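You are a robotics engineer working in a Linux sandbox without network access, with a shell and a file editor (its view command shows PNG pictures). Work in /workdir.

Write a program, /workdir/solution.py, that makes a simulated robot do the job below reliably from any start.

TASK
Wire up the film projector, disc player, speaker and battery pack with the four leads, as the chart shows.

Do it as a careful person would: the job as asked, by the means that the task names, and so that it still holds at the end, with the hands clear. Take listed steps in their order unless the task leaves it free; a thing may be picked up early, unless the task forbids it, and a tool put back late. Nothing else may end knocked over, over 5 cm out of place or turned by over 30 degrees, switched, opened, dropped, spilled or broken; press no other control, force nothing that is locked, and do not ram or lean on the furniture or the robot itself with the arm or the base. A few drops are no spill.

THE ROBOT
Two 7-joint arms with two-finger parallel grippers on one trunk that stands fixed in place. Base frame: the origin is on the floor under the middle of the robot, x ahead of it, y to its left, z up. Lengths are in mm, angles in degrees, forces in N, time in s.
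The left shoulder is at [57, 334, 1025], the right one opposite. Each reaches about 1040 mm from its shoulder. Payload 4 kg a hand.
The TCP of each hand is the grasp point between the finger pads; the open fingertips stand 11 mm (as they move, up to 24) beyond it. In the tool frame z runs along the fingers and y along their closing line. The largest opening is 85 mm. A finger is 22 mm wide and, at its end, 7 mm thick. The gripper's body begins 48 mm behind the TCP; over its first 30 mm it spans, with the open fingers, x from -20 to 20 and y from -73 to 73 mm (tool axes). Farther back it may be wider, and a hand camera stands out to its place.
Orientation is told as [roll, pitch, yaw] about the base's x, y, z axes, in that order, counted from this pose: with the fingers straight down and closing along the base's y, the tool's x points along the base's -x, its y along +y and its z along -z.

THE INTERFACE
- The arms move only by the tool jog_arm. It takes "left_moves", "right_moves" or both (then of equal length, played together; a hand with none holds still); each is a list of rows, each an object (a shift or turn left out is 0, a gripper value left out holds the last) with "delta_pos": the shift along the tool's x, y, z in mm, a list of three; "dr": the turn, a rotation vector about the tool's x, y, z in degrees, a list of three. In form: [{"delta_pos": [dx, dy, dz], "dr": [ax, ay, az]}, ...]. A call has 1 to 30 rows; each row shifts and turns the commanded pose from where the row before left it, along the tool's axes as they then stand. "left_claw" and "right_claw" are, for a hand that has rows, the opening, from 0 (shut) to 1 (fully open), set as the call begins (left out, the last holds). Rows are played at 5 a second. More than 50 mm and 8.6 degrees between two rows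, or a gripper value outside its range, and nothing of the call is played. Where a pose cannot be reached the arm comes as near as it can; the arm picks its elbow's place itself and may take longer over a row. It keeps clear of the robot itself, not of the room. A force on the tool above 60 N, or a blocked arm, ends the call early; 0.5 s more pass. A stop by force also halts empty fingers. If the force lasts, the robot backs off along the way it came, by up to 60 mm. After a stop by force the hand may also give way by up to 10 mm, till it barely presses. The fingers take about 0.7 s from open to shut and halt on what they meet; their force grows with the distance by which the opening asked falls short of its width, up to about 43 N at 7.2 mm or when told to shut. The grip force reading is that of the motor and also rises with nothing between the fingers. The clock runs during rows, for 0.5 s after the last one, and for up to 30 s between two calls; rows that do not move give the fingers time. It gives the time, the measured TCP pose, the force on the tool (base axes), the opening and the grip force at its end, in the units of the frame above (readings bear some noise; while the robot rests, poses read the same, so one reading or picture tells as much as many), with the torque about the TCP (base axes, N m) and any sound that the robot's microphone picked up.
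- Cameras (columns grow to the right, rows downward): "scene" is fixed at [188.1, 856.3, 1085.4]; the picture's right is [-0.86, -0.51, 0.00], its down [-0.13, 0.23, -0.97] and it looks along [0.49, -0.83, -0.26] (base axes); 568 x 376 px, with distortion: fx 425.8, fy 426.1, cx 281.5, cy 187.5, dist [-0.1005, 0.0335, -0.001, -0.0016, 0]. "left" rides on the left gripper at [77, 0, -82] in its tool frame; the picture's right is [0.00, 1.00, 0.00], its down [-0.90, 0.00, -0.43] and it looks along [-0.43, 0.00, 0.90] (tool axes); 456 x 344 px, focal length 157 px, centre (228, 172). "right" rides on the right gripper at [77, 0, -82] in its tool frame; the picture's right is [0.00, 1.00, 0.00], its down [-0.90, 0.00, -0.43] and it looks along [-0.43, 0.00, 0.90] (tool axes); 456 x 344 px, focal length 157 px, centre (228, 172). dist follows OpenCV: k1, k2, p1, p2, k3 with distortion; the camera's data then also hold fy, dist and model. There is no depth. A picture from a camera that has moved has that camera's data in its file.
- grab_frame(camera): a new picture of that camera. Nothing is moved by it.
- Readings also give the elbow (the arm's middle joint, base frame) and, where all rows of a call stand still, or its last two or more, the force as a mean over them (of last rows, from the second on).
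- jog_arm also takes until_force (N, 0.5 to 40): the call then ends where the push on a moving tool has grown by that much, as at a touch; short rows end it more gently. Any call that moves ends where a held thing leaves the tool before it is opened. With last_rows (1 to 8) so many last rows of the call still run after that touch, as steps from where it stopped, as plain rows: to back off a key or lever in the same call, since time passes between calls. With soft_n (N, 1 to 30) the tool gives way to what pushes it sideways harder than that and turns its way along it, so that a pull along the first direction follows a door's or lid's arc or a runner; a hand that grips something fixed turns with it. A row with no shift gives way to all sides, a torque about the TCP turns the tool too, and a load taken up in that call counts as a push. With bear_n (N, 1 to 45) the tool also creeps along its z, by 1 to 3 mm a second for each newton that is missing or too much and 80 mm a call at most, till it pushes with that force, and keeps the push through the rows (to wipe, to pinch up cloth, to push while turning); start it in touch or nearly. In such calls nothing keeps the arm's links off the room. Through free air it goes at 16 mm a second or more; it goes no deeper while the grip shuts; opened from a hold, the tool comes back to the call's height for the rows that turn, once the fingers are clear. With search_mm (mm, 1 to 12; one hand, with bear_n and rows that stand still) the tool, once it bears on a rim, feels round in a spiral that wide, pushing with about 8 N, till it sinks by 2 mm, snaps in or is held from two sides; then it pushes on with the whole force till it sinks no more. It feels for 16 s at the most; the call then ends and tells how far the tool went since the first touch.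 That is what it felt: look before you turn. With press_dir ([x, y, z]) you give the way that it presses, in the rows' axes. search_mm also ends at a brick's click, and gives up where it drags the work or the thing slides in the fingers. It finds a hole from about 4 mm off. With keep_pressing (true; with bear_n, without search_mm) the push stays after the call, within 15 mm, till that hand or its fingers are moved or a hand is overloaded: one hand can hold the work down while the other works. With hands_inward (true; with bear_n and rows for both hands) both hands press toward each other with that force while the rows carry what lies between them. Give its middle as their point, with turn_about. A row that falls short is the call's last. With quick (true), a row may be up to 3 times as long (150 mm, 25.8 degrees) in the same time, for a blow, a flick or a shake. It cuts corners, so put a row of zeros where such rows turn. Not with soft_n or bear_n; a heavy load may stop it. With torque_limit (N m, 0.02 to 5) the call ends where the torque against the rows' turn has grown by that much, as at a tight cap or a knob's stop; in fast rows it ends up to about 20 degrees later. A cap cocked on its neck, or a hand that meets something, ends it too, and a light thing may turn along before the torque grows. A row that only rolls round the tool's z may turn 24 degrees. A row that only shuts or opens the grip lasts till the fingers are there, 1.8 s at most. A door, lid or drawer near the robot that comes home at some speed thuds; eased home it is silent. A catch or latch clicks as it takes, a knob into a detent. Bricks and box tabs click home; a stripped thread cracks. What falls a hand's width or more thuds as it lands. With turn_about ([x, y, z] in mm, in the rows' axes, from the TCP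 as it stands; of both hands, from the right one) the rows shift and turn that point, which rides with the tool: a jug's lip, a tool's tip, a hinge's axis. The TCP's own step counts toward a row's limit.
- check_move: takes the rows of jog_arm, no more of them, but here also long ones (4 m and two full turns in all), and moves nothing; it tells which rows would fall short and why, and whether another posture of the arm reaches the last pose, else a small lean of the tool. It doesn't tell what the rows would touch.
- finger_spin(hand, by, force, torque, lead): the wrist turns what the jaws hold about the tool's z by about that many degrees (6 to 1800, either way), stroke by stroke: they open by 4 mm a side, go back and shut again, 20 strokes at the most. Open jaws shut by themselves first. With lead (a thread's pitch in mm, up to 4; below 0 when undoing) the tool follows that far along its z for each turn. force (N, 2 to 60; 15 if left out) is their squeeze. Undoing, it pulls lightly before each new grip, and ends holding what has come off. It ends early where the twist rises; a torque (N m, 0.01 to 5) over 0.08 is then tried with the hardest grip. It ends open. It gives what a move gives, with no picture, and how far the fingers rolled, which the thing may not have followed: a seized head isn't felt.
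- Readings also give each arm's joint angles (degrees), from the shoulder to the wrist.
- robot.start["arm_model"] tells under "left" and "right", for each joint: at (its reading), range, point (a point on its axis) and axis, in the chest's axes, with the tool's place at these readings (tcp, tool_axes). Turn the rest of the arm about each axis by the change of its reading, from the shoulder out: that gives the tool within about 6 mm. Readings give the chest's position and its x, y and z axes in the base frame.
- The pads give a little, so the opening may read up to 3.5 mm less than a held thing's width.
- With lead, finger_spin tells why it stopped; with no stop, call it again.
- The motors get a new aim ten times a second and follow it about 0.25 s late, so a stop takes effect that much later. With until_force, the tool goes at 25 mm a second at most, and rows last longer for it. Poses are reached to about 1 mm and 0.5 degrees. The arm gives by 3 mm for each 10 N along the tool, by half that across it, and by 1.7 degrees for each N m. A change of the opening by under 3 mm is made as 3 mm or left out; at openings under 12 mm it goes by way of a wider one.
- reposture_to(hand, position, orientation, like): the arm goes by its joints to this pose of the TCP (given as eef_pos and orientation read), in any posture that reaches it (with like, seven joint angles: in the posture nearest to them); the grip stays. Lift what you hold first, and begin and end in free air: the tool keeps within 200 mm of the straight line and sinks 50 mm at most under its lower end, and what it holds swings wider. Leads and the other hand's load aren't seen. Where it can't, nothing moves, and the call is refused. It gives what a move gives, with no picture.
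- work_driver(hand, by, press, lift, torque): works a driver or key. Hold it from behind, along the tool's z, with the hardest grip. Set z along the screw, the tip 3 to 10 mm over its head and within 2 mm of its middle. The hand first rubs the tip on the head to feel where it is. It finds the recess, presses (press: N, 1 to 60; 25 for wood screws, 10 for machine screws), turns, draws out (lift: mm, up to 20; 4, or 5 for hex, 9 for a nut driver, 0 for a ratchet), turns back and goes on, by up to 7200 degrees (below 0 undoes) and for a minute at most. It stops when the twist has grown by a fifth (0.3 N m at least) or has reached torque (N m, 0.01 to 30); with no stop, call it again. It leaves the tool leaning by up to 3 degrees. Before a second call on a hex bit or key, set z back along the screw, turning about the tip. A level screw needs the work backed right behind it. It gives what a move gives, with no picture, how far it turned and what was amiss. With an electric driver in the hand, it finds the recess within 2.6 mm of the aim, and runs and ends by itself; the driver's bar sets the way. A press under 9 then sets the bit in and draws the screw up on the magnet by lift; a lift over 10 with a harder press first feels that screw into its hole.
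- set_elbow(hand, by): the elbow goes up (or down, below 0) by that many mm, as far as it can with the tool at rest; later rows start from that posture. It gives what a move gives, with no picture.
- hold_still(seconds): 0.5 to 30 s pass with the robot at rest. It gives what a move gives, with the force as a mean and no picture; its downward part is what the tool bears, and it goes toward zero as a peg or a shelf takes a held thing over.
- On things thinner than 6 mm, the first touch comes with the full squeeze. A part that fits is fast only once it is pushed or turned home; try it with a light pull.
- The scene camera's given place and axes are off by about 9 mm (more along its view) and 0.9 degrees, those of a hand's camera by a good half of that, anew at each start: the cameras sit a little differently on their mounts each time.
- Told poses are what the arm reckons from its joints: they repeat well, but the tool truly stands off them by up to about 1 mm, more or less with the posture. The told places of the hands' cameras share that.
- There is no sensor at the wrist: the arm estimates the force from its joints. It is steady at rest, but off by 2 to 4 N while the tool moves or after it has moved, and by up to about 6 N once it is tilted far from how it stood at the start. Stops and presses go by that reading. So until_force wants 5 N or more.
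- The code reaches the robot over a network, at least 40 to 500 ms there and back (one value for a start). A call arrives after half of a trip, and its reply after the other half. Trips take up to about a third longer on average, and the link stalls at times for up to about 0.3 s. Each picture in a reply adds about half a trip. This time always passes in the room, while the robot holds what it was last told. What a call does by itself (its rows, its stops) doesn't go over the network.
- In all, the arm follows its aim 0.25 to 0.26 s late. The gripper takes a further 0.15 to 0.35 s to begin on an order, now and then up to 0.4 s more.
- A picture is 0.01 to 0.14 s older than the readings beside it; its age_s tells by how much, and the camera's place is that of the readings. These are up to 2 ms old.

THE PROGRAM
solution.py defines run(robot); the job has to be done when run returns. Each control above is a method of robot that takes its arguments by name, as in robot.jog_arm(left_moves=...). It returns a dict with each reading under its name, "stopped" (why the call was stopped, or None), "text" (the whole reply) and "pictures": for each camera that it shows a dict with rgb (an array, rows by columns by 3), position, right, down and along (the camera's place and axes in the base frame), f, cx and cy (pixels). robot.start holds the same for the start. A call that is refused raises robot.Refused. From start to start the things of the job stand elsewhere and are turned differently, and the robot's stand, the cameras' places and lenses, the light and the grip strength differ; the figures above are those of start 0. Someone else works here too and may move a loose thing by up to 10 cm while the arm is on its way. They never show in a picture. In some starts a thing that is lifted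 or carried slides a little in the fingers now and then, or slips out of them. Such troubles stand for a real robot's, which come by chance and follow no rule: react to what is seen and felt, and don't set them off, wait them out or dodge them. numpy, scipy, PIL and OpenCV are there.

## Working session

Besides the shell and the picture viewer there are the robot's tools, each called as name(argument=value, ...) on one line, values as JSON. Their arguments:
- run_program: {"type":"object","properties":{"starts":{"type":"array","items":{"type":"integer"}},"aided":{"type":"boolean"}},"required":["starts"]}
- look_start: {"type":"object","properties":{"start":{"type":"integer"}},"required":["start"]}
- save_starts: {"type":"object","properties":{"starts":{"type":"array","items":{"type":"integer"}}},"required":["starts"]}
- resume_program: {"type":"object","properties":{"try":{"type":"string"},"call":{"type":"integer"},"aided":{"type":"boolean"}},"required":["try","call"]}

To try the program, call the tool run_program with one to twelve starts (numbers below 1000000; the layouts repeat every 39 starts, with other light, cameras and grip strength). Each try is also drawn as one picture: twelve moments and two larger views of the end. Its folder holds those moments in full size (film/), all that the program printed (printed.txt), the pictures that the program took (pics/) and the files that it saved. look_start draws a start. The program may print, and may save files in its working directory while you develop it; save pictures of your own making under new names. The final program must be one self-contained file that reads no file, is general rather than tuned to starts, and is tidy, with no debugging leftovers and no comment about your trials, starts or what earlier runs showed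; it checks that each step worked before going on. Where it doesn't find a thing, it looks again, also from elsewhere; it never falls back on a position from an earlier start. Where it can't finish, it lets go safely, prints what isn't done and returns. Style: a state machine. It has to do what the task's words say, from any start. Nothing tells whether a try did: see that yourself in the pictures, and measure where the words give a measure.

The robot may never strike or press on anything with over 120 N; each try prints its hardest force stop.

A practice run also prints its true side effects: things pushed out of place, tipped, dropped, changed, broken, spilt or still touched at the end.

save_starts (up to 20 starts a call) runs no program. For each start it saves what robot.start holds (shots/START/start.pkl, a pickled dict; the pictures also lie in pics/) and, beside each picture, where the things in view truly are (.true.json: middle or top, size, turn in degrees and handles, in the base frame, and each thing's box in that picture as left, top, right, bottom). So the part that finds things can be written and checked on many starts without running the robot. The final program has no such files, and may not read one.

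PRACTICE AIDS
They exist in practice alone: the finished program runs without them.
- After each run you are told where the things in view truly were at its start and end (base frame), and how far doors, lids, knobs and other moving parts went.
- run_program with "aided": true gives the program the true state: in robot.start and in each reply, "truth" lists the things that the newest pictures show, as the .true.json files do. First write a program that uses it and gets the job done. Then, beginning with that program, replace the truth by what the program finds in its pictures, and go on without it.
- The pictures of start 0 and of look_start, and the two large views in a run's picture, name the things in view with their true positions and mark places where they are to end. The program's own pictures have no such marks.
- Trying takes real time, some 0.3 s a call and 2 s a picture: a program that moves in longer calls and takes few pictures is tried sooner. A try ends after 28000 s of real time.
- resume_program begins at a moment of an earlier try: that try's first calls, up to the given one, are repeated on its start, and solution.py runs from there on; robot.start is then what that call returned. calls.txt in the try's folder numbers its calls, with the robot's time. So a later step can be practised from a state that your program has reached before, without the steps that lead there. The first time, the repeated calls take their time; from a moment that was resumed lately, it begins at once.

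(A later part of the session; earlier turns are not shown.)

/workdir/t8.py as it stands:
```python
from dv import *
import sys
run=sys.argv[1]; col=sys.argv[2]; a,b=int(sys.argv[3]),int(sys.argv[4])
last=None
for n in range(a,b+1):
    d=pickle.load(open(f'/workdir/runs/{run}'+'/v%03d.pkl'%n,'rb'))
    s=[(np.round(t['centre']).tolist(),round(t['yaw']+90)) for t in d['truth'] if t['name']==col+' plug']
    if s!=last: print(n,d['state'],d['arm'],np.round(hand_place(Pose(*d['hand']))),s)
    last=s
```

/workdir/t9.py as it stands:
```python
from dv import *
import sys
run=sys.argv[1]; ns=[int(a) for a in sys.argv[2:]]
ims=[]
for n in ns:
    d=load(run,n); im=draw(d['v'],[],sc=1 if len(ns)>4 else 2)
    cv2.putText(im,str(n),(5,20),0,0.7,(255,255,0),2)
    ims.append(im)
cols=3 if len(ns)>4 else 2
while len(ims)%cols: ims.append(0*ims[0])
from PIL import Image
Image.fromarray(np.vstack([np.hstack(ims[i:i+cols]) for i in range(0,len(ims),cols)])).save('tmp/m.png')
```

```bash
cd /workdir && python3 t8.py 015_start15 white 70 108 | cut -c1-150; grep '#seated 5 V IN' runs/015_start15/dev.txt | cut -c1-170; echo; grep -v '#sees\|#hold\|#seated\|#press.*SNAP' runs/015_start10/dev.txt | sed -n 4,60p | cut -c1-130; python3 t9.py 015_start15 108 107
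```

```text
70 sight left [641. 301. 824.   0.  -0.  -0.] [([624.0, 432.0, 744.0], -17), ([585.0, 297.0, 745.0], -17)]
80 grip left [614. 435. 768. -17.  20.  -0.] [([624.0, 431.0, 745.0], -17), ([585.0, 297.0, 745.0], -17)]
81 sight left [643. 402. 825.  -0.  -0.   0.] [([645.0, 401.0, 799.0], -1), ([585.0, 297.0, 745.0], -17)]
82 sight left [648. 403. 831.  -0.  25.   0.] [([659.0, 401.0, 808.0], -1), ([585.0, 297.0, 745.0], -16)]
83 sight left [684. 466. 798.   0.  20.   0.] [([694.0, 464.0, 774.0], 0), ([587.0, 298.0, 745.0], -31)]
84 choose left [556. 365. 890.  -0.  10.   0.] [([714.0, 465.0, 775.0], 0), ([587.0, 298.0, 745.0], -30)]
87 choose left [557. 249. 890.  -0.  10.  -0.] [([714.0, 462.0, 775.0], 8), ([614.0, 236.0, 746.0], -44)]
90 grip left [608. 242. 768. -44.  20.   0.] [([714.0, 462.0, 775.0], 8), ([613.0, 235.0, 746.0], -45)]
91 sight left [612. 191. 824.   0.   0.   0.] [([714.0, 462.0, 775.0], 8), ([610.0, 190.0, 800.0], 0)]
92 sight left [617. 191. 830.   0.  25.   0.] [([714.0, 462.0, 775.0], 9), ([625.0, 190.0, 808.0], -1)]
93 sight left [652. 262. 798.  -2.  20.   0.] [([714.0, 462.0, 775.0], 9), ([659.0, 261.0, 775.0], -2)]
94 choose left [554.  56. 889.  -0.  10.   0.] [([714.0, 462.0, 775.0], 8), ([685.0, 261.0, 777.0], -2)]
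  #seated 5 V IN of the disc player v108 (array([-4.8, -1. ,  0. ]), 0.89, 'true-est [ 1.6 -1.2 -1.8] dyaw -0 dpitch -3')

  #search red [('barrel', array([ 565.6, -116.8]), 6, 0.88), ('barrel', array([ 575.4, -206. ]), 6, 0.9)]
  #plan left PLUG_IN [-14.5   0. ] 0.8 6 6 [ 553.1 -118.3  767.3    6.6   27. ]
  #grip -> SIGHT v22 t=84 left
  #press barrel FAIL   maxF 31 lat [ 2.4 12.7] off [0.8 1.8] -0.7:3 -0.2:4 0.2:9 2.1:11 2.5:12 3.1:16 5.0:18 5.4:22 6.1:24 9.8:23 
19 V of the battery pack: the plug stopped after 14.3 mm
  #MOVE SHORT left [652.4  97.1 798.9   0.3  25.7  -0.1] [658.9  97.4 799.2   0.3  26.4  -0.2] [10.  -1.1 -1.1] 
  #push -> RESEAT v25 t=118 left
19 V of the battery pack: the plug isn't in the socket
  #reseat -> CHOOSE v26 t=120 left
  #search red [('barrel', array([654.4,  82.7]), 7, 0.73), ('barrel', array([ 558.3, -110.2]), -74, 0.82)]
  #plan right PLUG_IN [-14.5   0. ] 0.8 6 6 [ 556.1 -102.7  767.1  -72.2   20. ]
  #grip -> SIGHT v30 t=143 right
19 V IN of the film projector: the plug has slid in the fingers
19 V IN of the film projector: the plug is laid down to be taken anew
  #lay_down -> CHOOSE v32 t=154 right
  #search green [('jack', array([ 604.9, -261.3]), -19, 0.87), ('jack', array([ 572.1, -355.4]), -19, 0.88)]
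  #plan right PLUG_IN [-14.5   0. ] 0.8 6 6 [ 596.5 -259.3  767.1  -19.    20. ]
  #grip -> SIGHT v36 t=169 right
  #push -> RELEASE v39 t=189 right
SOUND OUT of the film projector: plugged in
  #search green [('jack', array([ 576.1, -354.1]), -47, 0.88)]
  #plan right PLUG_IN [-14.5   0. ] 0.8 6 6 [ 567.6 -345.9  767.1  -46.5   27. ]
  #grip -> SIGHT v43 t=208 right
  #push -> RELEASE v46 t=229 right
SOUND IN of the speaker: plugged in
  #search blue [('HDMI', array([592. , 200.4]), 0, 0.89), ('HDMI', array([583.7, -70.2]), -3, 0.9)]
  #plan right PLUG_IN [-14.5   0. ] 0.8 6 6 [573.4 -69.2 766.8  -1.4  20. ]
  #grip -> SIGHT v50 t=251 right
  #push -> RELEASE v53 t=267 right
VIDEO IN of the film projector: plugged in
  #search blue [('HDMI', array([592.2, 197.7]), 23, 0.89)]
  #MOVE SHORT left [632.2 197.7 824.8   0.   -0.    0. ] [626.8 195.6 823.2   0.   -0.7   0.1] [-0.9  1.4  1.3] 
  #plan left PLUG_IN [-14.5   0. ] 0.8 6 6 [583.5 194.3 767.1  21.   20. ]
  #grip -> SIGHT v57 t=289 left
  #push -> RELEASE v60 t=305 left
VIDEO OUT of the disc player: plugged in
  #search white [('USB-C', array([600.5, 422.6]), 1, 0.85), ('USB-A', array([604., 282.]), 1, 0.87)]
  #plan left PLUG_IN [-14.5   0. ] 0.8 6 6 [590.6 422.  767.3   0.8  20. ]
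  #grip -> SIGHT v64 t=320 left
  #push -> RELEASE v67 t=332 left
5 V IN of the disc player: plugged in
  #search white [('USB-A', array([603.6, 280.7]), 5, 0.86)]
  #plan left SHIFT [-13.   0.] 5.199999999999999 3 3 [603.3 280.9 769.3   6.4  -0. ]
  #grip -> LAY_DOWN v70 t=345 left
  #MOVE SHORT left [608.4 217.3 833.1  -0.   -0.    0. ] [610.9 233.3 827.9   1.3   0.1   1.3] [ 4.4 19.1 -9.2] 
  #MOVE SHORT left [608.4 217.3 785.1  -0.   -0.    0. ] [611.  222.  795.4   0.3   0.8   0.5] [ 5.3 25.1  4.7] 
  #MOVE SHORT left [608.4 217.3 771.1  -0.   -0.    0. ] [602.2 194.6 767.7  -1.4  -0.4  -2. ] [-0.4  3.2  2.9] 
5 V of the battery pack: the plug is laid down to be taken anew
  #lay_down -> CHOOSE v70 t=354 left
  #search white [('USB-A', array([603.3, 284.2]), 12, 0.86)]
  #plan left PLUG_IN [-14.5   0. ] 0.8 6 6 [593.7 281.8 767.2  10.8  20. ]
  #grip -> SIGHT v74 t=368 left
  #push -> RELEASE v77 t=383 left
5 V of the battery pack: plugged in
  #search red [('barrel', array([621.3,  57.4]), -3, 0.79), ('barrel', array([587.3, -24.6]), 0, 0.81)]
  #plan left PLUG_IN [-14.5   0. ] 0.8 6 6 [613.7  57.2 767.3  -3.1  20. ]
  #grip -> SIGHT v81 t=412 left
```

View /workdir/tmp/m.png

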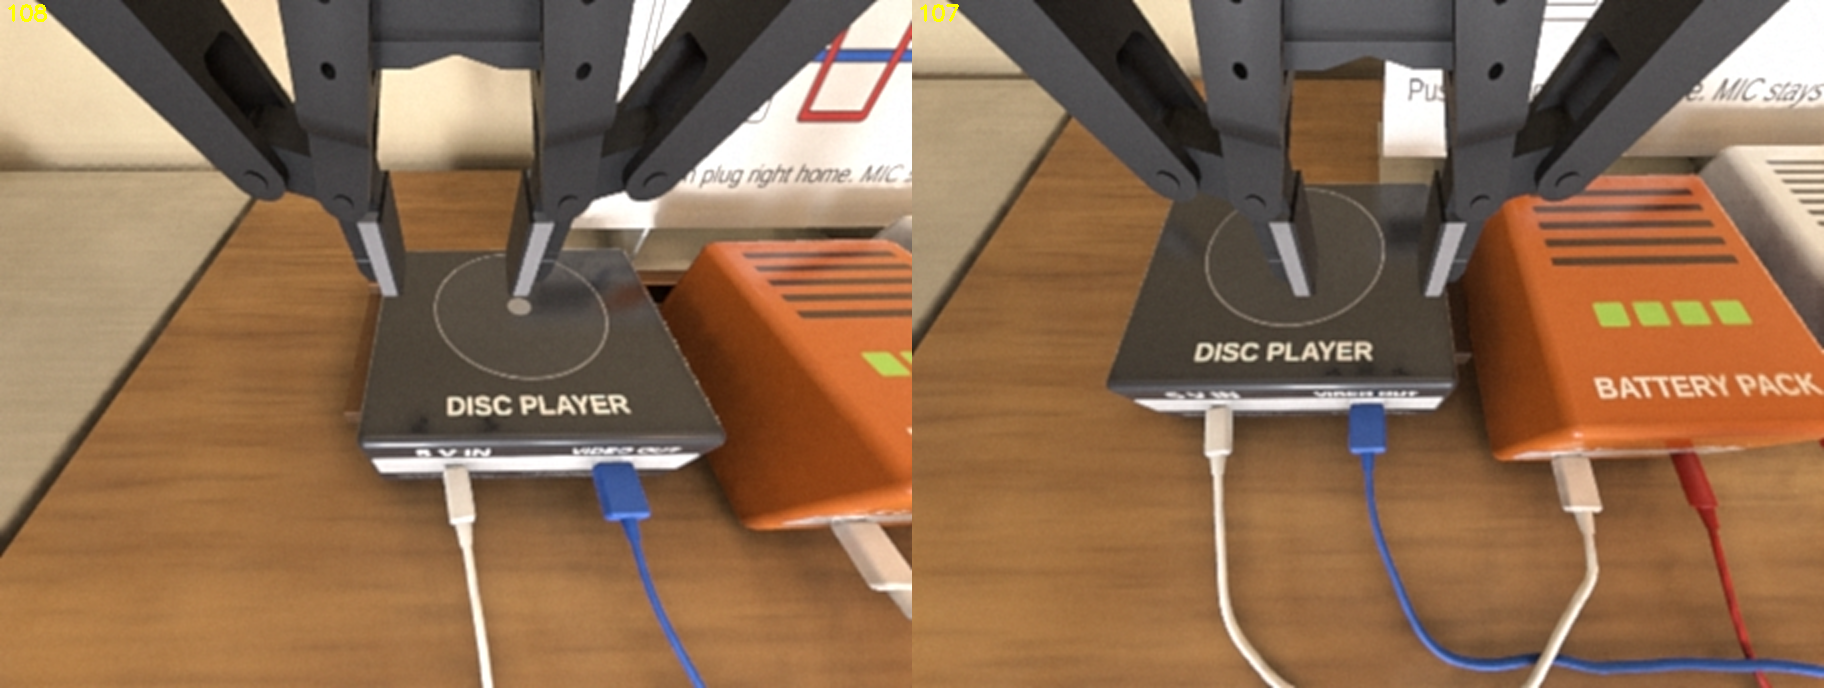

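```bash
cd /workdir && ls && cat mk.sh && wc -l src/*.py dev.py && cat src/01_head.py src/02_view.py
```

```text
ba0.py
base.py
dev.py
dev_full.py
dv.py
exp1.py
exp2.py
exp3.py
exp4.py
exp5.py
exp6.py
exp7.py
exp8.py
exp9.py
geo.py
lay.py
mk.sh
mkset.py
mont.py
pics
pstat.py
runs
shots
solution.py
src
start0
sum.py
t1.py
t10.py
t11.py
t12.py
t13.py
t14.py
t15.py
t16.py
t17.py
t18.py
t19.py
t2.py
t20.py
t21.py
t22.py
t23.py
t24.py
t25.py
t3.py
t4.py
t5.py
t6.py
t7.py
t8.py
t9.py
tmp
cd /workdir; cat src/0*.py > solution.py; [ "$1" = final ] || cat dev.py >> solution.py; python -c "import solution"
  236 src/01_head.py
   59 src/02_view.py
  199 src/03_devices.py
  249 src/04_plugs.py
  156 src/05_arm.py
  112 src/06_grasp.py
  557 src/07_job.py
   79 dev.py
 1647 total
"""Wires up the film projector, disc player, speaker and battery pack as the chart shows.

The program is a state machine (see Job). It finds the devices, calibrates both hand cameras
on their sockets, and then takes one plug after the other from the table to its socket.
Lengths are in mm, angles in degrees and forces in N, all in the base frame unless told otherwise.
"""
import collections
import enum
import functools
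import itertools
from dataclasses import dataclass, replace

import cv2
import numpy as np
from scipy.optimize import least_squares
from scipy.spatial.transform import Rotation

# ---------------------------------------------------------------------------------------------
# The things of the job
# ---------------------------------------------------------------------------------------------

TABLE_GUESS = 740.0          # usual height of a table; each hand measures the true one
TABLE_RGB = (165, 115, 60)
SOCKET_HEIGHT = 36.0         # of a socket's middle over the table
STRIP_HALF = 12.0            # half height of the light strip that bears the sockets
STRIP_INSET = 5.5            # from the strip's ends to the device's sides
DEVICE_DEPTH = 160.0
SLEEVE = 11.0                # length of the sleeve between a plug's body and its cord
CORD = 4.6                   # thickness of a cord


@dataclass(frozen=True)
class PlugKind:
    """A plug. Its origin is the middle of its body's front, and its x runs towards its pin."""
    name: str
    colour: str
    width: float
    height: float
    length: float
    pin: float
    hole: tuple
    is_round: bool


USB_C = PlugKind("USB-C", "white", 13, 9, 26, 7, (9.3, 3.4), False)
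USB_A = PlugKind("USB-A", "white", 17, 10, 26, 10, (13.0, 5.4), False)
HDMI = PlugKind("HDMI", "blue", 21, 12, 27, 9, (14.8, 5.3), False)
BARREL = PlugKind("barrel", "red", 12, 12, 27, 10, (6.1, 6.1), True)
JACK = PlugKind("jack", "green", 11, 11, 27, 14, (4.0, 4.0), True)
KINDS = (USB_C, USB_A, HDMI, BARREL, JACK)
LEAD_RGB = {"white": (250, 230, 185), "blue": (50, 77, 120), "red": (178, 50, 34), "green": (60, 120, 54)}


@dataclass(frozen=True)
class DeviceKind:
    """A device. Its origin is on the table under the middle of its face, and its x runs into it."""
    name: str
    width: float
    height: float
    body_rgb: tuple
    strip_rgb: tuple
    sockets: tuple           # each: label, distance to the left of the middle, plug kind


BATTERY = DeviceKind("battery pack", 130, 95, (195, 90, 35), (190, 185, 178),
                     (("5 V", 33, USB_A), ("19 V", -33, BARREL)))
PROJECTOR = DeviceKind("film projector", 260, 95, (228, 224, 216), (182, 180, 174),
                       (("19 V IN", 95, BARREL), ("VIDEO IN", 32, HDMI), ("MIC", -32, JACK),
                        ("SOUND OUT", -95, JACK)))
PLAYER = DeviceKind("disc player", 190, 68, (62, 58, 58), (215, 210, 202),
                    (("5 V IN", 45, USB_C), ("VIDEO OUT", -45, HDMI)))
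SPEAKER = DeviceKind("speaker", 120, 170, (108, 106, 106), (220, 215, 205), (("SOUND IN", 0, JACK),))
DEVICES = (BATTERY, PROJECTOR, PLAYER, SPEAKER)


@dataclass(frozen=True)
class Socket:
    device: DeviceKind
    label: str
    offset: float
    kind: PlugKind

    @property
    def place(self):
        """Its middle, in the device's frame."""
        return 0.0, self.offset, SOCKET_HEIGHT

    def __str__(self):
        return f"{self.label} of the {self.device.name}"


SOCKETS = [Socket(device, *entry) for device in DEVICES for entry in device.sockets]


def socket_of(device, label):
    return next(socket for socket in SOCKETS if (socket.device, socket.label) == (device, label))


CHART = {                    # MIC stays empty
    "white": (socket_of(PLAYER, "5 V IN"), socket_of(BATTERY, "5 V")),
    "blue": (socket_of(PLAYER, "VIDEO OUT"), socket_of(PROJECTOR, "VIDEO IN")),
    "red": (socket_of(BATTERY, "19 V"), socket_of(PROJECTOR, "19 V IN")),
    "green": (socket_of(PROJECTOR, "SOUND OUT"), socket_of(SPEAKER, "SOUND IN")),
}

# ---------------------------------------------------------------------------------------------
# Geometry
# ---------------------------------------------------------------------------------------------

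FINGERS_DOWN = np.diag([-1.0, 1.0, -1.0])
UP = np.array([0.0, 0.0, 1.0])


def euler(roll, pitch, yaw):
    return Rotation.from_euler("xyz", (roll, pitch, yaw), degrees=True).as_matrix()


def wrap(angle):
    return (angle + 180.0) % 360.0 - 180.0


def grid(*axes):
    """All combinations of the values on the axes, one to a row."""
    return np.stack(np.meshgrid(*axes, indexing="ij"), -1).reshape(-1, len(axes)).astype(float)


def span(low, high, step):
    return np.linspace(low, high, max(2, int(np.ceil((high - low) / step)) + 1))


@dataclass(frozen=True)
class Pose:
    """A place and axes (the columns of a matrix)."""
    origin: np.ndarray
    axes: np.ndarray

    def __matmul__(self, other):
        return Pose(self.outer(other.origin), self.axes @ other.axes)

    def inverse(self):
        return Pose(-self.origin @ self.axes, self.axes.T)

    def outer(self, points):
        return self.origin + np.asarray(points, float) @ self.axes.T

    def inner(self, points):
        return (np.asarray(points, float) - self.origin) @ self.axes

    def moved(self, x=0.0, y=0.0, z=0.0):
        """Shifted along its own axes."""
        return Pose(self.outer((x, y, z)), self.axes)

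    def plus(self, shift):
        """Shifted along the base's axes."""
        return Pose(self.origin + shift, self.axes)

    def turn_to(self, other):
        """The rotation vector, in its own axes, that turns it like the other."""
        return Rotation.from_matrix(self.axes.T @ other.axes).as_rotvec(degrees=True)

    def turned(self, turn):
        """Turned by a rotation vector in its own axes."""
        return Pose(self.origin, self.axes @ Rotation.from_rotvec(turn, degrees=True).as_matrix())

    @property
    def yaw(self):
        return np.degrees(np.arctan2(-self.axes[0, 1], self.axes[1, 1]))

    @property
    def pitch(self):
        return -np.degrees(np.arcsin(self.axes[2, 0]))


def level_pose(x, y, z, yaw=0.0, pitch=0.0):
    return Pose(np.array([x, y, z], float), euler(0, pitch, yaw))


def hand_pose(x, y, z, yaw=0.0, lean=0.0, roll=0.0):
    """A hand with the fingers down, or leaning so that they point ahead by that angle."""
    return Pose(np.array([x, y, z], float), euler(roll, -lean, yaw) @ FINGERS_DOWN)


def hand_place(hand):
    """The x, y, z, yaw, lean and roll of a hand."""
    roll, pitch, yaw = Rotation.from_matrix(hand.axes @ FINGERS_DOWN).as_euler("xyz", degrees=True)
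    return np.array([*hand.origin, yaw, -pitch, roll])


def box_distance(points, low, high):
    """Distance of points from a box along the axes; below zero inside it."""
    out = np.maximum(np.subtract(low, points), np.subtract(points, high))
    return np.linalg.norm(np.maximum(out, 0), axis=-1) + np.minimum(out.max(-1), 0)


# ---------------------------------------------------------------------------------------------
# The gripper's shape, in the tool frame
# ---------------------------------------------------------------------------------------------

FULL_OPENING = 85.0
FINGER_HALF = 11.0
FINGER_THICKNESS = 7.0


def finger_reach(opening):
    """How far the fingertips stand beyond the TCP; they swing on links as they shut."""
    return np.sqrt(57.2 ** 2 - (opening / 2 - 5) ** 2) - 32.8


def finger_solids(opening):
    """Corner points of convex solids that hold the fingers, their links and the palm."""
    tip, half = finger_reach(opening), opening / 2
    solids = [grid((-20, 20), (-40, 40), (-78, -46))]
    for side in (-1, 1):
        solids.append(np.vstack([grid((-FINGER_HALF, FINGER_HALF), (side * half, side * (half + thickness)), (z,))
                                 for z, thickness in ((tip, FINGER_THICKNESS + 0.5), (tip - 18, 14), (tip - 42, 14))]))
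        solids.append(np.vstack([grid((-14, 14), (side * (half + 1), side * (half + 30)), (tip - 40,)),
                                 grid((-20, 20), (side * 6, side * 73), (-70,))]))
    return solids


@functools.cache
def hand_points(opening):
    """Points all over the hand, with its camera, its cable box and the wrist."""
    parts = []
    for solid in finger_solids(opening):
        parts += [solid] + [np.linspace(a, b, 7)[1:-1] for a, b in itertools.combinations(solid, 2)]
    around = np.radians(np.arange(0, 360, 20))
    for z in span(-240, -78, 15):
        radius = 38 if z > -150 else 46
        parts.append(np.stack([radius * np.cos(around), radius * np.sin(around), np.full_like(around, z)], 1))
    parts.append(grid((-58,), span(-20, 20, 10), span(-120, -83, 10)))
    parts.append(grid((66, 97), (-18, 0, 18), (-115, -83)))
    parts.append(grid((76,), span(-48, 48, 16), (-170, -140)))
    return np.vstack(parts)


# ---------------------------------------------------------------------------------------------
# Pictures
# ---------------------------------------------------------------------------------------------


class View:
    """A hand camera's picture. mount holds the camera's shift and turn from its told pose."""
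    NEAREST = 10.0

    def __init__(self, picture, hand, opening, mount=None):
        self.rgb = picture["rgb"].astype(np.float32)
        self.focal, self.centre = picture["f"], np.array([picture["cx"], picture["cy"]])
        u, _, vt = np.linalg.svd(np.stack([picture[key] for key in ("right", "down", "along")], 1))
        self.told = Pose(np.array(picture["position"], float), u @ vt)
        self.hand, self.calibrated = hand, mount is not None
        self.camera = self.mounted(mount) if self.calibrated else self.told
        fingers = [hand.outer(solid) for solid in finger_solids(opening)]
        self.clear = 1.0 - self.covered(fingers, margin=0 if self.calibrated else 10)

    def mounted(self, mount):
        return self.told.moved(*mount[:3]).turned(mount[3:])

    def project(self, points, camera=None):
        seen = (camera or self.camera).inner(points)
        return self.centre + self.focal * seen[..., :2] / np.maximum(seen[..., 2:], 1e-3)

    def pixel_size(self, point):
        return self.camera.inner(point)[2] / self.focal

    def on_plane(self, pixels, plane):
        """Where the pixels' rays meet the plane x = 0 of a pose."""
        rays = np.concatenate([(pixels - self.centre) / self.focal, np.ones(pixels.shape[:-1] + (1,))], -1)
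        rays = rays @ self.camera.axes.T @ plane.axes
        eye = plane.inner(self.camera.origin)
        return eye - rays * (eye[0] / rays[..., :1])

    def sample(self, image, points):
        """The image's values at a two-dimensional array of points; zero outside the picture."""
        pixels = np.clip(self.project(points), -9, 9999).astype(np.float32)
        return cv2.remap(image, pixels[..., 0], pixels[..., 1], cv2.INTER_LINEAR)

    def covered(self, solids, margin):
        """The pixels that these convex solids cover, widened by a margin."""
        mask = np.zeros(self.rgb.shape[:2], np.uint8)
        for corners in solids:
            depth = self.camera.inner(corners)[:, 2] - self.NEAREST
            cuts = [a + (b - a) * p / (p - q) for a, p in zip(corners, depth) if p > 0
                    for b, q in zip(corners[depth < 0], depth[depth < 0])]
            if depth.max() > 0:
                pixels = self.project(np.vstack([corners[depth > 0], *cuts]))
                cv2.fillConvexPoly(mask, cv2.convexHull(np.round(16 * pixels).astype(np.int32)), 1, shift=4)
        return cv2.dilate(mask, np.ones((2 * margin + 1,) * 2, np.uint8)).astype(np.float32)


def face_points(face, lefts, heights):
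    """Points on a device's face, as rows of heights and columns of distances to the left."""
    return face.outer(grid((0,), heights, lefts)[:, (0, 2, 1)].reshape(len(heights), len(lefts), 3))
```

```bash
cd /workdir && cat src/03_devices.py
```

```text
# ---------------------------------------------------------------------------------------------
# Finding the devices and their sockets
# ---------------------------------------------------------------------------------------------


def face_pattern(device):
    """Points on a device's face and on the table before it, with the log of their colours."""
    end = device.width / 2 - STRIP_INSET
    along = span(-end + 3, end - 3, device.width / 11)
    beside = SOCKET_HEIGHT + np.array([-7, 7])
    body = [6, 20, 52, 62] + ([75, 87] if device.height > 90 else [])
    parts = [(grid((0,), along, beside), device.strip_rgb),
             (grid((0,), (-end + 3, end - 3), (30, 34, 38, 42)), device.strip_rgb),
             (grid((0,), (-end - 3, end + 3), span(26, 46, 3)), device.body_rgb),
             (grid((0,), along, body), device.body_rgb),
             (grid((-12,), along, (0,)), TABLE_RGB),
             (grid((0,), (-end - 12, end + 12), (2, 5)), TABLE_RGB)]
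    colours = np.vstack([np.tile(np.log(np.add(rgb, 15.0)), (len(points), 1)) for points, rgb in parts])
    return np.vstack([points for points, _ in parts]), colours


def face_scores(view, device, places):
    """How well the picture correlates with the face at each place (rows of x, y, z, yaw)."""
    points, colours = face_pattern(device)
    image = np.dstack([np.log(view.rgb + 15.0), view.clear])
    scores = []
    for part in np.array_split(places, 1 + len(places) // 4000):
        yaw = np.radians(part[:, 3:])
        world = np.stack([part[:, 0:1] + np.cos(yaw) * points[:, 0] - np.sin(yaw) * points[:, 1],
                          part[:, 1:2] + np.sin(yaw) * points[:, 0] + np.cos(yaw) * points[:, 1],
                          part[:, 2:3] + points[:, 2]], -1)
        got = view.sample(image, world)
        seen = (got[..., 3:] > 0.99).astype(np.float32)
        count = seen.sum(1, keepdims=True) + 1e-6
        found, wanted = (seen * (v - (seen * v).sum(1, keepdims=True) / count)
                         for v in (got[..., :3], colours[None].astype(np.float32)))
        power = [(v * v).sum((1, 2)) + 1e-6 for v in (found, wanted)]
        likeness = (found * wanted).sum((1, 2)) / np.sqrt(power[0] * power[1])
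        contrast = np.minimum(1.0, 2.0 * np.sqrt(np.minimum(power[0] / power[1], power[1] / power[0])))
        before = got[:, points[:, 0] < 0]
        bare_wood = np.minimum(1.0, 1.5 * (before[..., 0] - before[..., 2] > 0.45).mean(1))
        scores.append(likeness * contrast * bare_wood * np.minimum(1.0, 2.2 * count.ravel() / len(points)))
    return np.concatenate(scores)


def search_face(view, device, places):
    """The best of the places, refined, with its score."""
    scores = face_scores(view, device, places)
    best = places[scores.argmax()]
    for shift, turn in ((3.0, 2.0), (1.0, 0.7)):
        steps = np.arange(-4, 5)
        places = best + grid(shift * steps, shift * steps, (0,), turn * steps)
        scores = face_scores(view, device, places)
        best = places[scores.argmax()]
    return level_pose(*best), scores.max()


class HoleMap:
    """How much like a socket's dark hole the face looks, up to a reach round the hole's place."""
    STEP = 0.25

    def __init__(self, view, face, offset, kind, reach, border):
        self.middle = np.array([offset, SOCKET_HEIGHT])
        self.slack = int(reach / self.STEP)
        self.likeness = np.zeros((2 * self.slack + 1,) * 2, np.float32)
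        size = view.pixel_size(face.outer((0, *self.middle)))
        if not 0 < size < 0.6 * min(kind.hole):
            return
        half = np.array(kind.hole) / 2
        extent = np.round((half + border) / self.STEP).astype(int)
        across, up = np.meshgrid(*(self.STEP * np.arange(-n, n + 1) for n in extent))
        hole = np.hypot(across, up) < half[0] if kind.is_round else (abs(across) < half[0]) & (abs(up) < half[1])
        hole = cv2.GaussianBlur(hole.astype(np.float32), (0, 0), 0.7 * size / self.STEP)
        points = face_points(face, *(m + self.STEP * np.arange(-n, n + 1)
                                     for m, n in zip(self.middle, extent + self.slack)))
        patch = view.sample(view.rgb.mean(2), points)
        inside, around, clear = (cv2.matchTemplate(image, weight / weight.sum(), cv2.TM_CCORR) for image, weight in
                                 ((patch, hole ** 3), (patch, (1 - hole) ** 3), (view.sample(view.clear, points), hole)))
        self.likeness = cv2.matchTemplate(patch, 1 - hole, cv2.TM_CCOEFF_NORMED)
        self.likeness[(inside > 0.75 * around) | (around < 20) | (clear < 0.9)] = 0

    def cells(self, spots):
        return np.round((spots - self.middle) / self.STEP).astype(int) + self.slack

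    def merit(self, spots):
        """The best likeness near each of these spots on the face, from 0 (no hole) to 1."""
        near = cv2.GaussianBlur(cv2.dilate(self.likeness, np.ones((13, 13), np.uint8)), (0, 0), 2)
        column, row = np.clip(self.cells(spots) + 1, 0, len(near) + 1).T
        return np.clip((np.pad(near, 1)[row, column] - 0.6) / 0.4, 0, 1)

    def peak(self, spot):
        """The middle of the hole that shows near that spot, or None."""
        cells = np.moveaxis(np.indices(self.likeness.shape)[::-1], 0, -1)
        near = self.likeness * (np.linalg.norm(cells - self.cells(spot), axis=-1) * self.STEP < 3.0)
        best = cells.reshape(-1, 2)[near.argmax()]
        if near.max() < 0.8 or abs(best - self.slack).max() > self.slack - 3:
            return None
        weight = np.clip(self.likeness - near.max() + 0.04, 0, None)
        weight *= np.linalg.norm(cells - best, axis=-1) * self.STEP < 1.5
        return self.middle + self.STEP * (np.tensordot(weight, cells, 2) / weight.sum() - self.slack)


def find_holes(view, sockets, face, reach, border=4.0):
    """Those of a face's sockets that show as holes, with the face up to reach off: the pixel of each."""
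    maps = [HoleMap(view, face, socket.offset, socket.kind, reach + 3, border) for socket in sockets]
    errors = grid(span(-reach, reach, 4), span(-reach, reach, 1.5), span(-reach / 2, reach / 2, 1.5), (-6, -3, 0, 3, 6))
    turn = np.radians(errors[:, 3])
    spots = []
    for socket in sockets:
        points = errors[:, :3] + socket.offset * np.stack([-np.sin(turn), np.cos(turn), 0 * turn], 1) + SOCKET_HEIGHT * UP
        spots.append(view.on_plane(view.project(face.outer(points)), face)[:, 1:])
    merit = sum(holes.merit(places) for holes, places in zip(maps, spots))
    best = np.argmax(merit - 0.05 * np.linalg.norm(errors / (reach, reach, reach, 10), axis=1))
    peaks = {socket: holes.peak(places[best]) for socket, holes, places in zip(sockets, maps, spots)}
    return {socket: view.project(face.outer((0, *peak))) for socket, peak in peaks.items() if peak is not None}


def find_strip_edge(view, device, face):
    """Pixels along the lower edge of the strip."""
    step = 0.25
    lefts = span(-device.width / 2 + 12, device.width / 2 - 12, 3.0)
    heights = SOCKET_HEIGHT - STRIP_HALF + step * np.arange(-20, 21)
    points = face_points(face, lefts, heights)
    contrast = np.subtract(device.strip_rgb, device.body_rgb).astype(np.float32)
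    profile = view.sample(view.rgb @ (contrast / np.linalg.norm(contrast)), points)
    slope = np.gradient(cv2.GaussianBlur(profile, (1, 9), 2), axis=0)
    peak = slope.max(0)
    usable = (view.sample(view.clear, points).min(0) > 0.99) & (peak > 0)
    usable &= abs(slope.argmax(0) - 20) < 15
    if usable.sum() < 8:
        return np.zeros((0, 2))
    usable &= peak > 0.4 * np.median(peak[usable])
    weight = np.clip(slope - 0.6 * peak, 0, None)[:, usable]
    weight[abs(np.arange(41)[:, None] - slope.argmax(0)[usable]) > 8] = 0
    edge = (weight * heights[:, None]).sum(0) / weight.sum(0)
    return view.project(face.outer(np.stack([0 * edge, lefts[usable], edge], 1)))


def refine_face(view, device, sockets, face, reach, border=4.0):
    """Fits a face's place to its empty sockets and its yaw to its strip. Gives it and the sockets seen."""
    holes = find_holes(view, sockets, face, reach, border) if sockets else {}
    firmness = (0.01, 0.01, 10.0 if view.calibrated else 0.1, (6 / reach) ** 2, 0.7)
    for use_edge in (False, True, True):
        edge = find_strip_edge(view, device, face) if use_edge else np.zeros((0, 2))
        start = np.array([*face.origin, face.yaw, 0.0])

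        def misfit(p):
            pose = level_pose(*p[:4])
            off_line = view.on_plane(edge, pose)[:, 2] - (SOCKET_HEIGHT - STRIP_HALF + p[4])
            off_hole = [2.0 * (view.project(pose.outer(socket.place)) - pixel) for socket, pixel in holes.items()]
            return np.concatenate([off_line, *off_hole, (p - start) * firmness])

        face = level_pose(*least_squares(misfit, start, loss="cauchy" if use_edge else "linear", f_scale=0.6).x[:4])
    return face, [socket for socket, pixel in holes.items()
                  if np.linalg.norm(view.project(face.outer(socket.place)) - pixel) < 1.5]


PAD_HALF, PAD_LENGTH = 5.8, 37.5                              # of both light pads together, when they are shut
SEAM = np.array([FINGER_HALF, 0.0, finger_reach(0) - PAD_LENGTH])     # their rear end, on the camera's side


def find_seam(view):
    """The pixel at which the seam between the shut fingers' pads ends, or None."""
    step, slack = 0.1, 80
    across, along = step * np.arange(-100 - slack, 101 + slack), step * np.arange(-25 - slack, 151 + slack)
    points = view.hand.outer(SEAM + grid((0,), across, along)).reshape(len(across), len(along), 3)
    pads = np.outer(1 + np.tanh(PAD_HALF - abs(across[slack:-slack])), 1 + np.tanh(along[slack:-slack] / 1.5))
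    likeness = cv2.matchTemplate(view.sample(view.rgb.mean(2), points), pads.astype(np.float32), cv2.TM_CCOEFF_NORMED)
    best = np.array(np.unravel_index(likeness.argmax(), likeness.shape))
    return view.project(view.hand.outer(SEAM + (0, *(step * (best - slack))))) if likeness.max() > 0.7 else None


def calibrate(sightings, seams, faces):
    """Solves for a camera's mount, the table's height and the faces from holes seen in several views.

    Each sighting is a view, a socket and its pixel; each seam a view and the pixel of the fingers' seam.
    Also gives the likely error of the mount.
    """
    devices = list({socket.device: None for _, socket, _ in sightings})
    start = np.concatenate([np.zeros(6), [TABLE_GUESS]] + [[*faces[d].origin[:2], faces[d].yaw] for d in devices])
    doubt = np.array([30.0] * 3 + [3.0] * 3 + [100.0] + [300.0, 300.0, 20.0] * len(devices))

    def poses(p):
        return {d: level_pose(p[7 + 3 * i], p[8 + 3 * i], p[6], p[9 + 3 * i]) for i, d in enumerate(devices)}

    def misfit(p):
        placed = poses(p)
        cameras = {view: view.mounted(p[:6]) for view in {sighting[0] for sighting in sightings}}
        errors = [view.project(placed[socket.device].outer(socket.place), cameras[view]) - pixel
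                  for view, socket, pixel in sightings]
        errors += [10 * (view.project(view.hand.outer(SEAM), view.mounted(p[:6])) - pixel) for view, pixel in seams]
        return np.concatenate(errors + [(p - start) / doubt])

    fit = least_squares(misfit, start, loss="soft_l1", f_scale=0.3)
    scatter = max(0.15, 1.5 * np.median(abs(fit.fun[:2 * len(sightings)])))
    error = scatter * np.sqrt(np.diag(np.linalg.inv(fit.jac.T @ fit.jac))[:3].sum())
    return fit.x[:6], fit.x[6], poses(fit.x), error
```

```bash
cd /workdir && cat src/04_plugs.py
```

```text
# ---------------------------------------------------------------------------------------------
# Finding the plugs
# ---------------------------------------------------------------------------------------------


@dataclass(frozen=True)
class Plug:
    kind: PlugKind
    pose: Pose
    score: float = 1.0

    @property
    def middle(self):
        return self.pose.outer((-self.kind.length / 2, 0, 0))

    def holds(self, point):
        """Whether the point is on or next to it, seen from above."""
        x, y, _ = self.pose.inner(point)
        return -self.kind.length - SLEEVE - 6 < x < self.kind.pin and abs(y) < 9

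    def is_like(self, other):
        return self.kind is other.kind and np.linalg.norm(self.middle - other.middle) < 25 and \
            abs(wrap(self.pose.yaw - other.pose.yaw)) < 45

    def solids(self):
        """Corner points of its body and of its sleeve."""
        return [self.pose.outer(points) for points in plug_solids(self.kind)]

    def pin_solid(self):
        across, up = np.array(self.kind.hole) / 2
        return self.pose.outer(grid((0, self.kind.pin), (-across, across), (-up, up)))

    def cord_solid(self):
        """The space in which its cord may run on."""
        end = -self.kind.length - SLEEVE
        return self.pose.outer(np.vstack([grid((end,), (-4, 4), (0,)), grid((end - 20,), (-16, 16), (-5, 5))]))


@functools.cache
def plug_solids(kind):
    def ring(x, across, up, rounding):
        angles = np.radians(np.arange(11.25, 360, 22.5))
        y, z = np.cos(angles), np.sin(angles)
        return np.stack([np.full_like(y, x), np.sign(y) * (across - rounding) + rounding * y,
                         np.sign(z) * (up - rounding) + rounding * z], 1)

    across, up = kind.width / 2, kind.height / 2
    rounding = up if kind.is_round else 2.0
    body = [ring(x, across, up, rounding) for x in (-1, 1 - kind.length)]
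    body += [ring(x, across - 1, up - 1, rounding - 1) for x in (0, -kind.length)]
    sleeve = [ring(-kind.length, 3.7, 3.7, 3.7), ring(-kind.length - SLEEVE, 2.8, 2.8, 2.8)]
    return np.vstack(body), np.vstack(sleeve)


class LeadView:
    """A view told apart by colour: shares[colour] is the share of each pixel that this lead covers."""

    def __init__(self, view, table, hidden, front):
        self.view, self.table = view, table
        self.open = view.clear * (1.0 - view.covered(hidden, margin=1))
        around = grid(front + span(-190, -10, 5), view.camera.origin[1] + span(-150, 150, 5), (table,))[None]
        wood = view.sample(view.rgb, around)[view.sample(self.open, around) > 0.99]
        wood = np.median(wood if len(wood) > 50 else view.rgb[:120].reshape(-1, 3), axis=0)
        self.shares = self._unmix(cv2.GaussianBlur(view.rgb, (0, 0), 0.6) * (TABLE_RGB / wood))

    @staticmethod
    def _unmix(rgb):
        """Explains each pixel as a mix of the table's colour and of one lead's, in any light."""
        shares, errors = {}, {}
        for colour, lead in LEAD_RGB.items():
            basis = np.array([TABLE_RGB, lead], float)
            parts = rgb @ np.linalg.pinv(basis)
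            parts[..., 0] = np.maximum(parts[..., 0], -0.25 * parts[..., 1])
            errors[colour] = np.linalg.norm(rgb - parts @ basis, axis=-1)
            shares[colour] = np.clip(parts[..., 1] / np.maximum(parts.sum(-1), 0.25), 0, 1)
            if colour == "white":
                shares[colour] *= np.clip(parts.sum(-1) / 0.4, 0, 1)
        rivals = {"white": ("red", "green"), "blue": ("red", "green"),
                  "red": ("white", "blue", "green"), "green": ("white", "blue", "red")}
        for colour, others in rivals.items():
            shares[colour] *= errors[colour] <= np.min([errors[other] for other in others], axis=0) + 2.0
        # White is a mix of blue and the table's colour, too: only the core of a blue thing tells them apart.
        near = {colour: cv2.dilate((shares[colour] > 0.62).astype(np.uint8), np.ones((5, 5), np.uint8))
                for colour in ("blue", "red", "green")}
        shares["white"] *= 1 - np.max(list(near.values()), axis=0)
        shares["blue"] *= near["blue"]
        return {colour: share.astype(np.float32) for colour, share in shares.items()}

    def others(self, colour):
        return np.max([share for other, share in self.shares.items() if other != colour], axis=0)

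    def clutter(self, apart_from=None):
        """Pictures of all that lies on the table, and of what is thicker than a cord."""
        taken = (np.max(list(self.shares.values()), axis=0) * self.open > 0.5).astype(np.float32)
        if apart_from:
            taken *= 1 - self.view.covered(apart_from.solids() + [apart_from.pin_solid()], 1)
        size = self.view.pixel_size(apart_from.middle) if apart_from else 1.0
        disc = cv2.getStructuringElement(cv2.MORPH_ELLIPSE, (2 * int(1.0 * CORD / size) + 1,) * 2)
        return taken, cv2.morphologyEx(taken, cv2.MORPH_OPEN, disc)

    def follow_cord(self, plug, length):
        """Poses every few mm along a plug's cord, each with how surely it shows there (0 to 1)."""
        step, turns = 5.0, np.arange(-30, 31, 3)
        own, others = self.shares[plug.kind.colour] * self.open, self.others(plug.kind.colour)
        pose = level_pose(*plug.pose.outer((-plug.kind.length - SLEEVE, 0, 0))[:2], self.table + CORD / 2, plug.pose.yaw)
        trail = []
        for _ in range(int(length / step)):
            ways = [pose.turned((0, 0, turn)) for turn in turns]
            fan = np.array([way.outer(grid((-step, -2 * step), (-1.2, 0, 1.2), (0,))) for way in ways])
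            shows = self.view.sample(own, fan).mean(1)
            best = np.argmax(shows - 0.002 * abs(turns))
            hidden = np.maximum(self.view.sample(others, fan), 1 - self.view.sample(self.open, fan))[best].max()
            pose = ways[best].moved(-step)
            trail.append((pose, max(min(1.0, shows[best] / 0.5), 0.7 * hidden)))
        return trail

    def cord_ends(self, kind, xs, ys):
        """Likely poses of such plugs on the table, the best first, within these evenly spaced ranges."""
        step = xs[1] - xs[0]
        points = grid(xs, ys, (self.table + kind.height / 2,)).reshape(len(xs), len(ys), 3)
        own = self.view.sample(self.shares[kind.colour] * self.open, points)
        crossing = cv2.dilate((self.others(kind.colour) * self.open > 0.5).astype(np.float32), np.ones((3, 3)))
        maybe = np.maximum(own, 0.7 * self.view.sample(crossing, points))
        axis = step * np.arange(-int(44 / step), int(44 / step) + 1)
        cells = grid(axis, axis, (0,)).reshape(len(axis), len(axis), 3)
        half, end, yaws, scores = kind.width / 2, kind.length / 2, np.arange(0, 360, 15), []

        def mean(image, zone):
            return cv2.filter2D(image, -1, (zone / zone.sum()).astype(np.float32), borderType=cv2.BORDER_CONSTANT)

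        for yaw in yaws:
            x, y, _ = np.moveaxis(cells @ euler(0, 0, yaw), -1, 0)
            inside = (abs(x) < end - 2) & (abs(y) < half - 1)
            body = np.minimum(mean(maybe, inside), 2 * mean(own, inside))
            cord = mean(maybe, (abs(x + end + 12) < 8) & (abs(y) < 2.5))
            ahead = mean(own, (abs(x - end - 18) < 7) & (abs(y) < half + 2))
            beside = mean(own, (abs(x) < end + 8) & (abs(abs(y) - half - 9) < 3))
            scores.append(body * (0.6 + 0.4 * cord) - 0.9 * ahead - 0.7 * beside)
        best, yaws = np.max(scores, axis=0), yaws[np.argmax(scores, axis=0)]
        poses = []
        while len(poses) < 7 and best.max() > 0.35:
            cell = np.unravel_index(best.argmax(), best.shape)
            poses.append(level_pose(*points[cell], yaws[cell]).moved(end))
            best[np.linalg.norm(points - points[cell], axis=-1) < 14] = 0
        return poses

    def credit(self, plug):
        """From 0.5 to 1: how well a cord shows behind the plug, and a bright pin before a round one."""
        cord = np.mean([sure for _, sure in self.follow_cord(plug, 20)])
        tip = plug.pose.outer(grid(span(3, plug.kind.pin + 2, 1), span(-2, 2, 1), (0,)))[None]
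        pin = self.view.sample(self.shares["white"] * self.open, tip).max() / 0.3 if plug.kind.is_round else 1.0
        return (0.6 + 0.4 * cord) * (0.85 + 0.15 * min(1.0, pin))


class Outline:
    """Compares the outline of a plug, near a given pose, with a view."""
    BLEED, BLUR = 0.45, 1.2      # pixels by which a colour spreads beyond its edge, and over which it fades

    def __init__(self, leads, plug, width=5):
        self.view, self.kind = leads.view, plug.kind
        doubtful = [plug.cord_solid()] + ([plug.pin_solid()] if plug.kind.colour == "white" else [])
        inside = self.view.covered(plug.solids(), 0)
        used = self.view.covered(plug.solids(), width) * leads.open
        self.seen = (inside * used).sum() / max(inside.sum(), 1)
        used *= (1 - self.view.covered(doubtful, 1) * (1 - inside)) * (leads.others(plug.kind.colour) < 0.4)
        self.bare = (inside * used).sum() / max(self.seen * inside.sum(), 1)         # not under another lead
        self.pixels = np.argwhere(used > 0)[:, ::-1].astype(float)
        self.shares = leads.shares[plug.kind.colour][used > 0]
        core = leads.shares[plug.kind.colour][inside * used > 0]
        self.shares = np.minimum(1.0, self.shares / max(0.7, np.median(core) if len(core) else 1.0))

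    def drawn(self, pose):
        depth = np.inf
        for points in plug_solids(self.kind):
            corners = self.view.project(pose.outer(points))
            corners = corners[cv2.convexHull(corners.astype(np.float32), returnPoints=False).ravel()]
            edges = np.roll(corners, -1, axis=0) - corners
            normals = edges[:, ::-1] * (1, -1) / (np.linalg.norm(edges, axis=1, keepdims=True) + 1e-9)
            depth = np.minimum(depth, (self.pixels @ normals.T - (corners * normals).sum(1)).max(1))
        return 0.5 - 0.5 * np.tanh((depth - self.BLEED) / self.BLUR)

    def misfit(self, pose):
        return self.drawn(pose) - self.shares

    def overlap(self, pose):
        """From 0 to 1: how well the outline and the pixels of the lead's colour agree."""
        drawn = self.drawn(pose)
        return np.minimum(drawn, self.shares).sum() / (np.maximum(drawn, self.shares).sum() + 5.0)


def fit_plug(leads, plug, doubt=(10.0, 10.0, 30.0)):
    """Fits a level plug to a view. doubt: how far it may be off lengthwise, sideways and in yaw."""
    middle, half = Pose(plug.middle, plug.pose.axes), plug.kind.length / 2

    def pose_for(change):
        return middle.moved(*change[:2]).turned((0, 0, change[2])).moved(half)

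    change = np.zeros(3)
    for width in (6, 4):
        outline = Outline(leads, plug, width)
        if len(outline.pixels) < 30:
            return replace(plug, score=0.0)
        change = least_squares(lambda c: np.concatenate([outline.misfit(pose_for(c)), 0.5 * c / doubt]), change,
                               loss="soft_l1", f_scale=0.4, xtol=1e-3, ftol=1e-4, max_nfev=25).x
        plug = replace(plug, pose=pose_for(change))
    return replace(plug, score=outline.overlap(plug.pose) * min(1.0, 3 * outline.seen) * min(1.0, 2 * outline.bare))


def distinct(plugs):
    """The plugs, the best first, without those that lie where a better one of their colour does."""
    kept = []
    for plug in sorted(plugs, key=lambda p: -p.score):
        if not any(other.kind.colour == plug.kind.colour and other.holds(plug.middle) for other in kept):
            kept.append(plug)
    return kept


def find_plugs(leads, kinds, xs, ys, duds=()):
    """The plugs of these kinds that lie on the table within the ranges, other than the duds."""
    fits = [fit_plug(leads, Plug(kind, pose)) for kind in kinds for pose in leads.cord_ends(kind, xs, ys)]
    fits = [replace(plug, score=plug.score * leads.credit(plug)) for plug in fits if plug.score > 0.5]
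    return distinct([plug for plug in fits if plug.score > 0.56 and not any(plug.is_like(dud) for dud in duds)])


class HoldPicture:
    """How the rear and the front of a held plug look to the hand's camera, to tell when it slides."""
    SLACK, FINE = 7, 4       # pixels that are searched, and steps to a pixel

    def __init__(self, leads, plug):
        view, kind = leads.view, plug.kind
        light = cv2.GaussianBlur(np.log(view.rgb.mean(2) + 20), (0, 0), 0.7)
        marks = ((np.sqrt(abs(cv2.Sobel(light, -1, 0, 1))), (-kind.length, 0, kind.height / 4), 7, 0.55),
                 (leads.shares[kind.colour], (0, 0, kind.height / 2), 4, 0.35))
        self.patches = []
        for image, point, rows, breadth in marks:
            across = np.linspace(-breadth, breadth, 21) * kind.width
            down = np.arange(-(rows + self.SLACK) * self.FINE, (rows + self.SLACK) * self.FINE + 1) / self.FINE
            pixels = (view.project(plug.pose.outer(point)) + grid(down, across)[:, ::-1]).astype(np.float32)
            self.patches.append(cv2.remap(image, pixels.reshape(len(down), -1, 2), None, cv2.INTER_LINEAR))

    def slides(self, later):
        """By how many pixels the rear and the front have moved in a later picture."""
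        slack, slides = self.SLACK * self.FINE, []
        for before, now in zip(self.patches, later.patches):
            likeness = cv2.matchTemplate(now, before[slack:-slack], cv2.TM_CCOEFF_NORMED).ravel()
            slides.append((likeness.argmax() - slack) / self.FINE if likeness.max() > 0.3 else self.SLACK)
        return np.array(slides)
```

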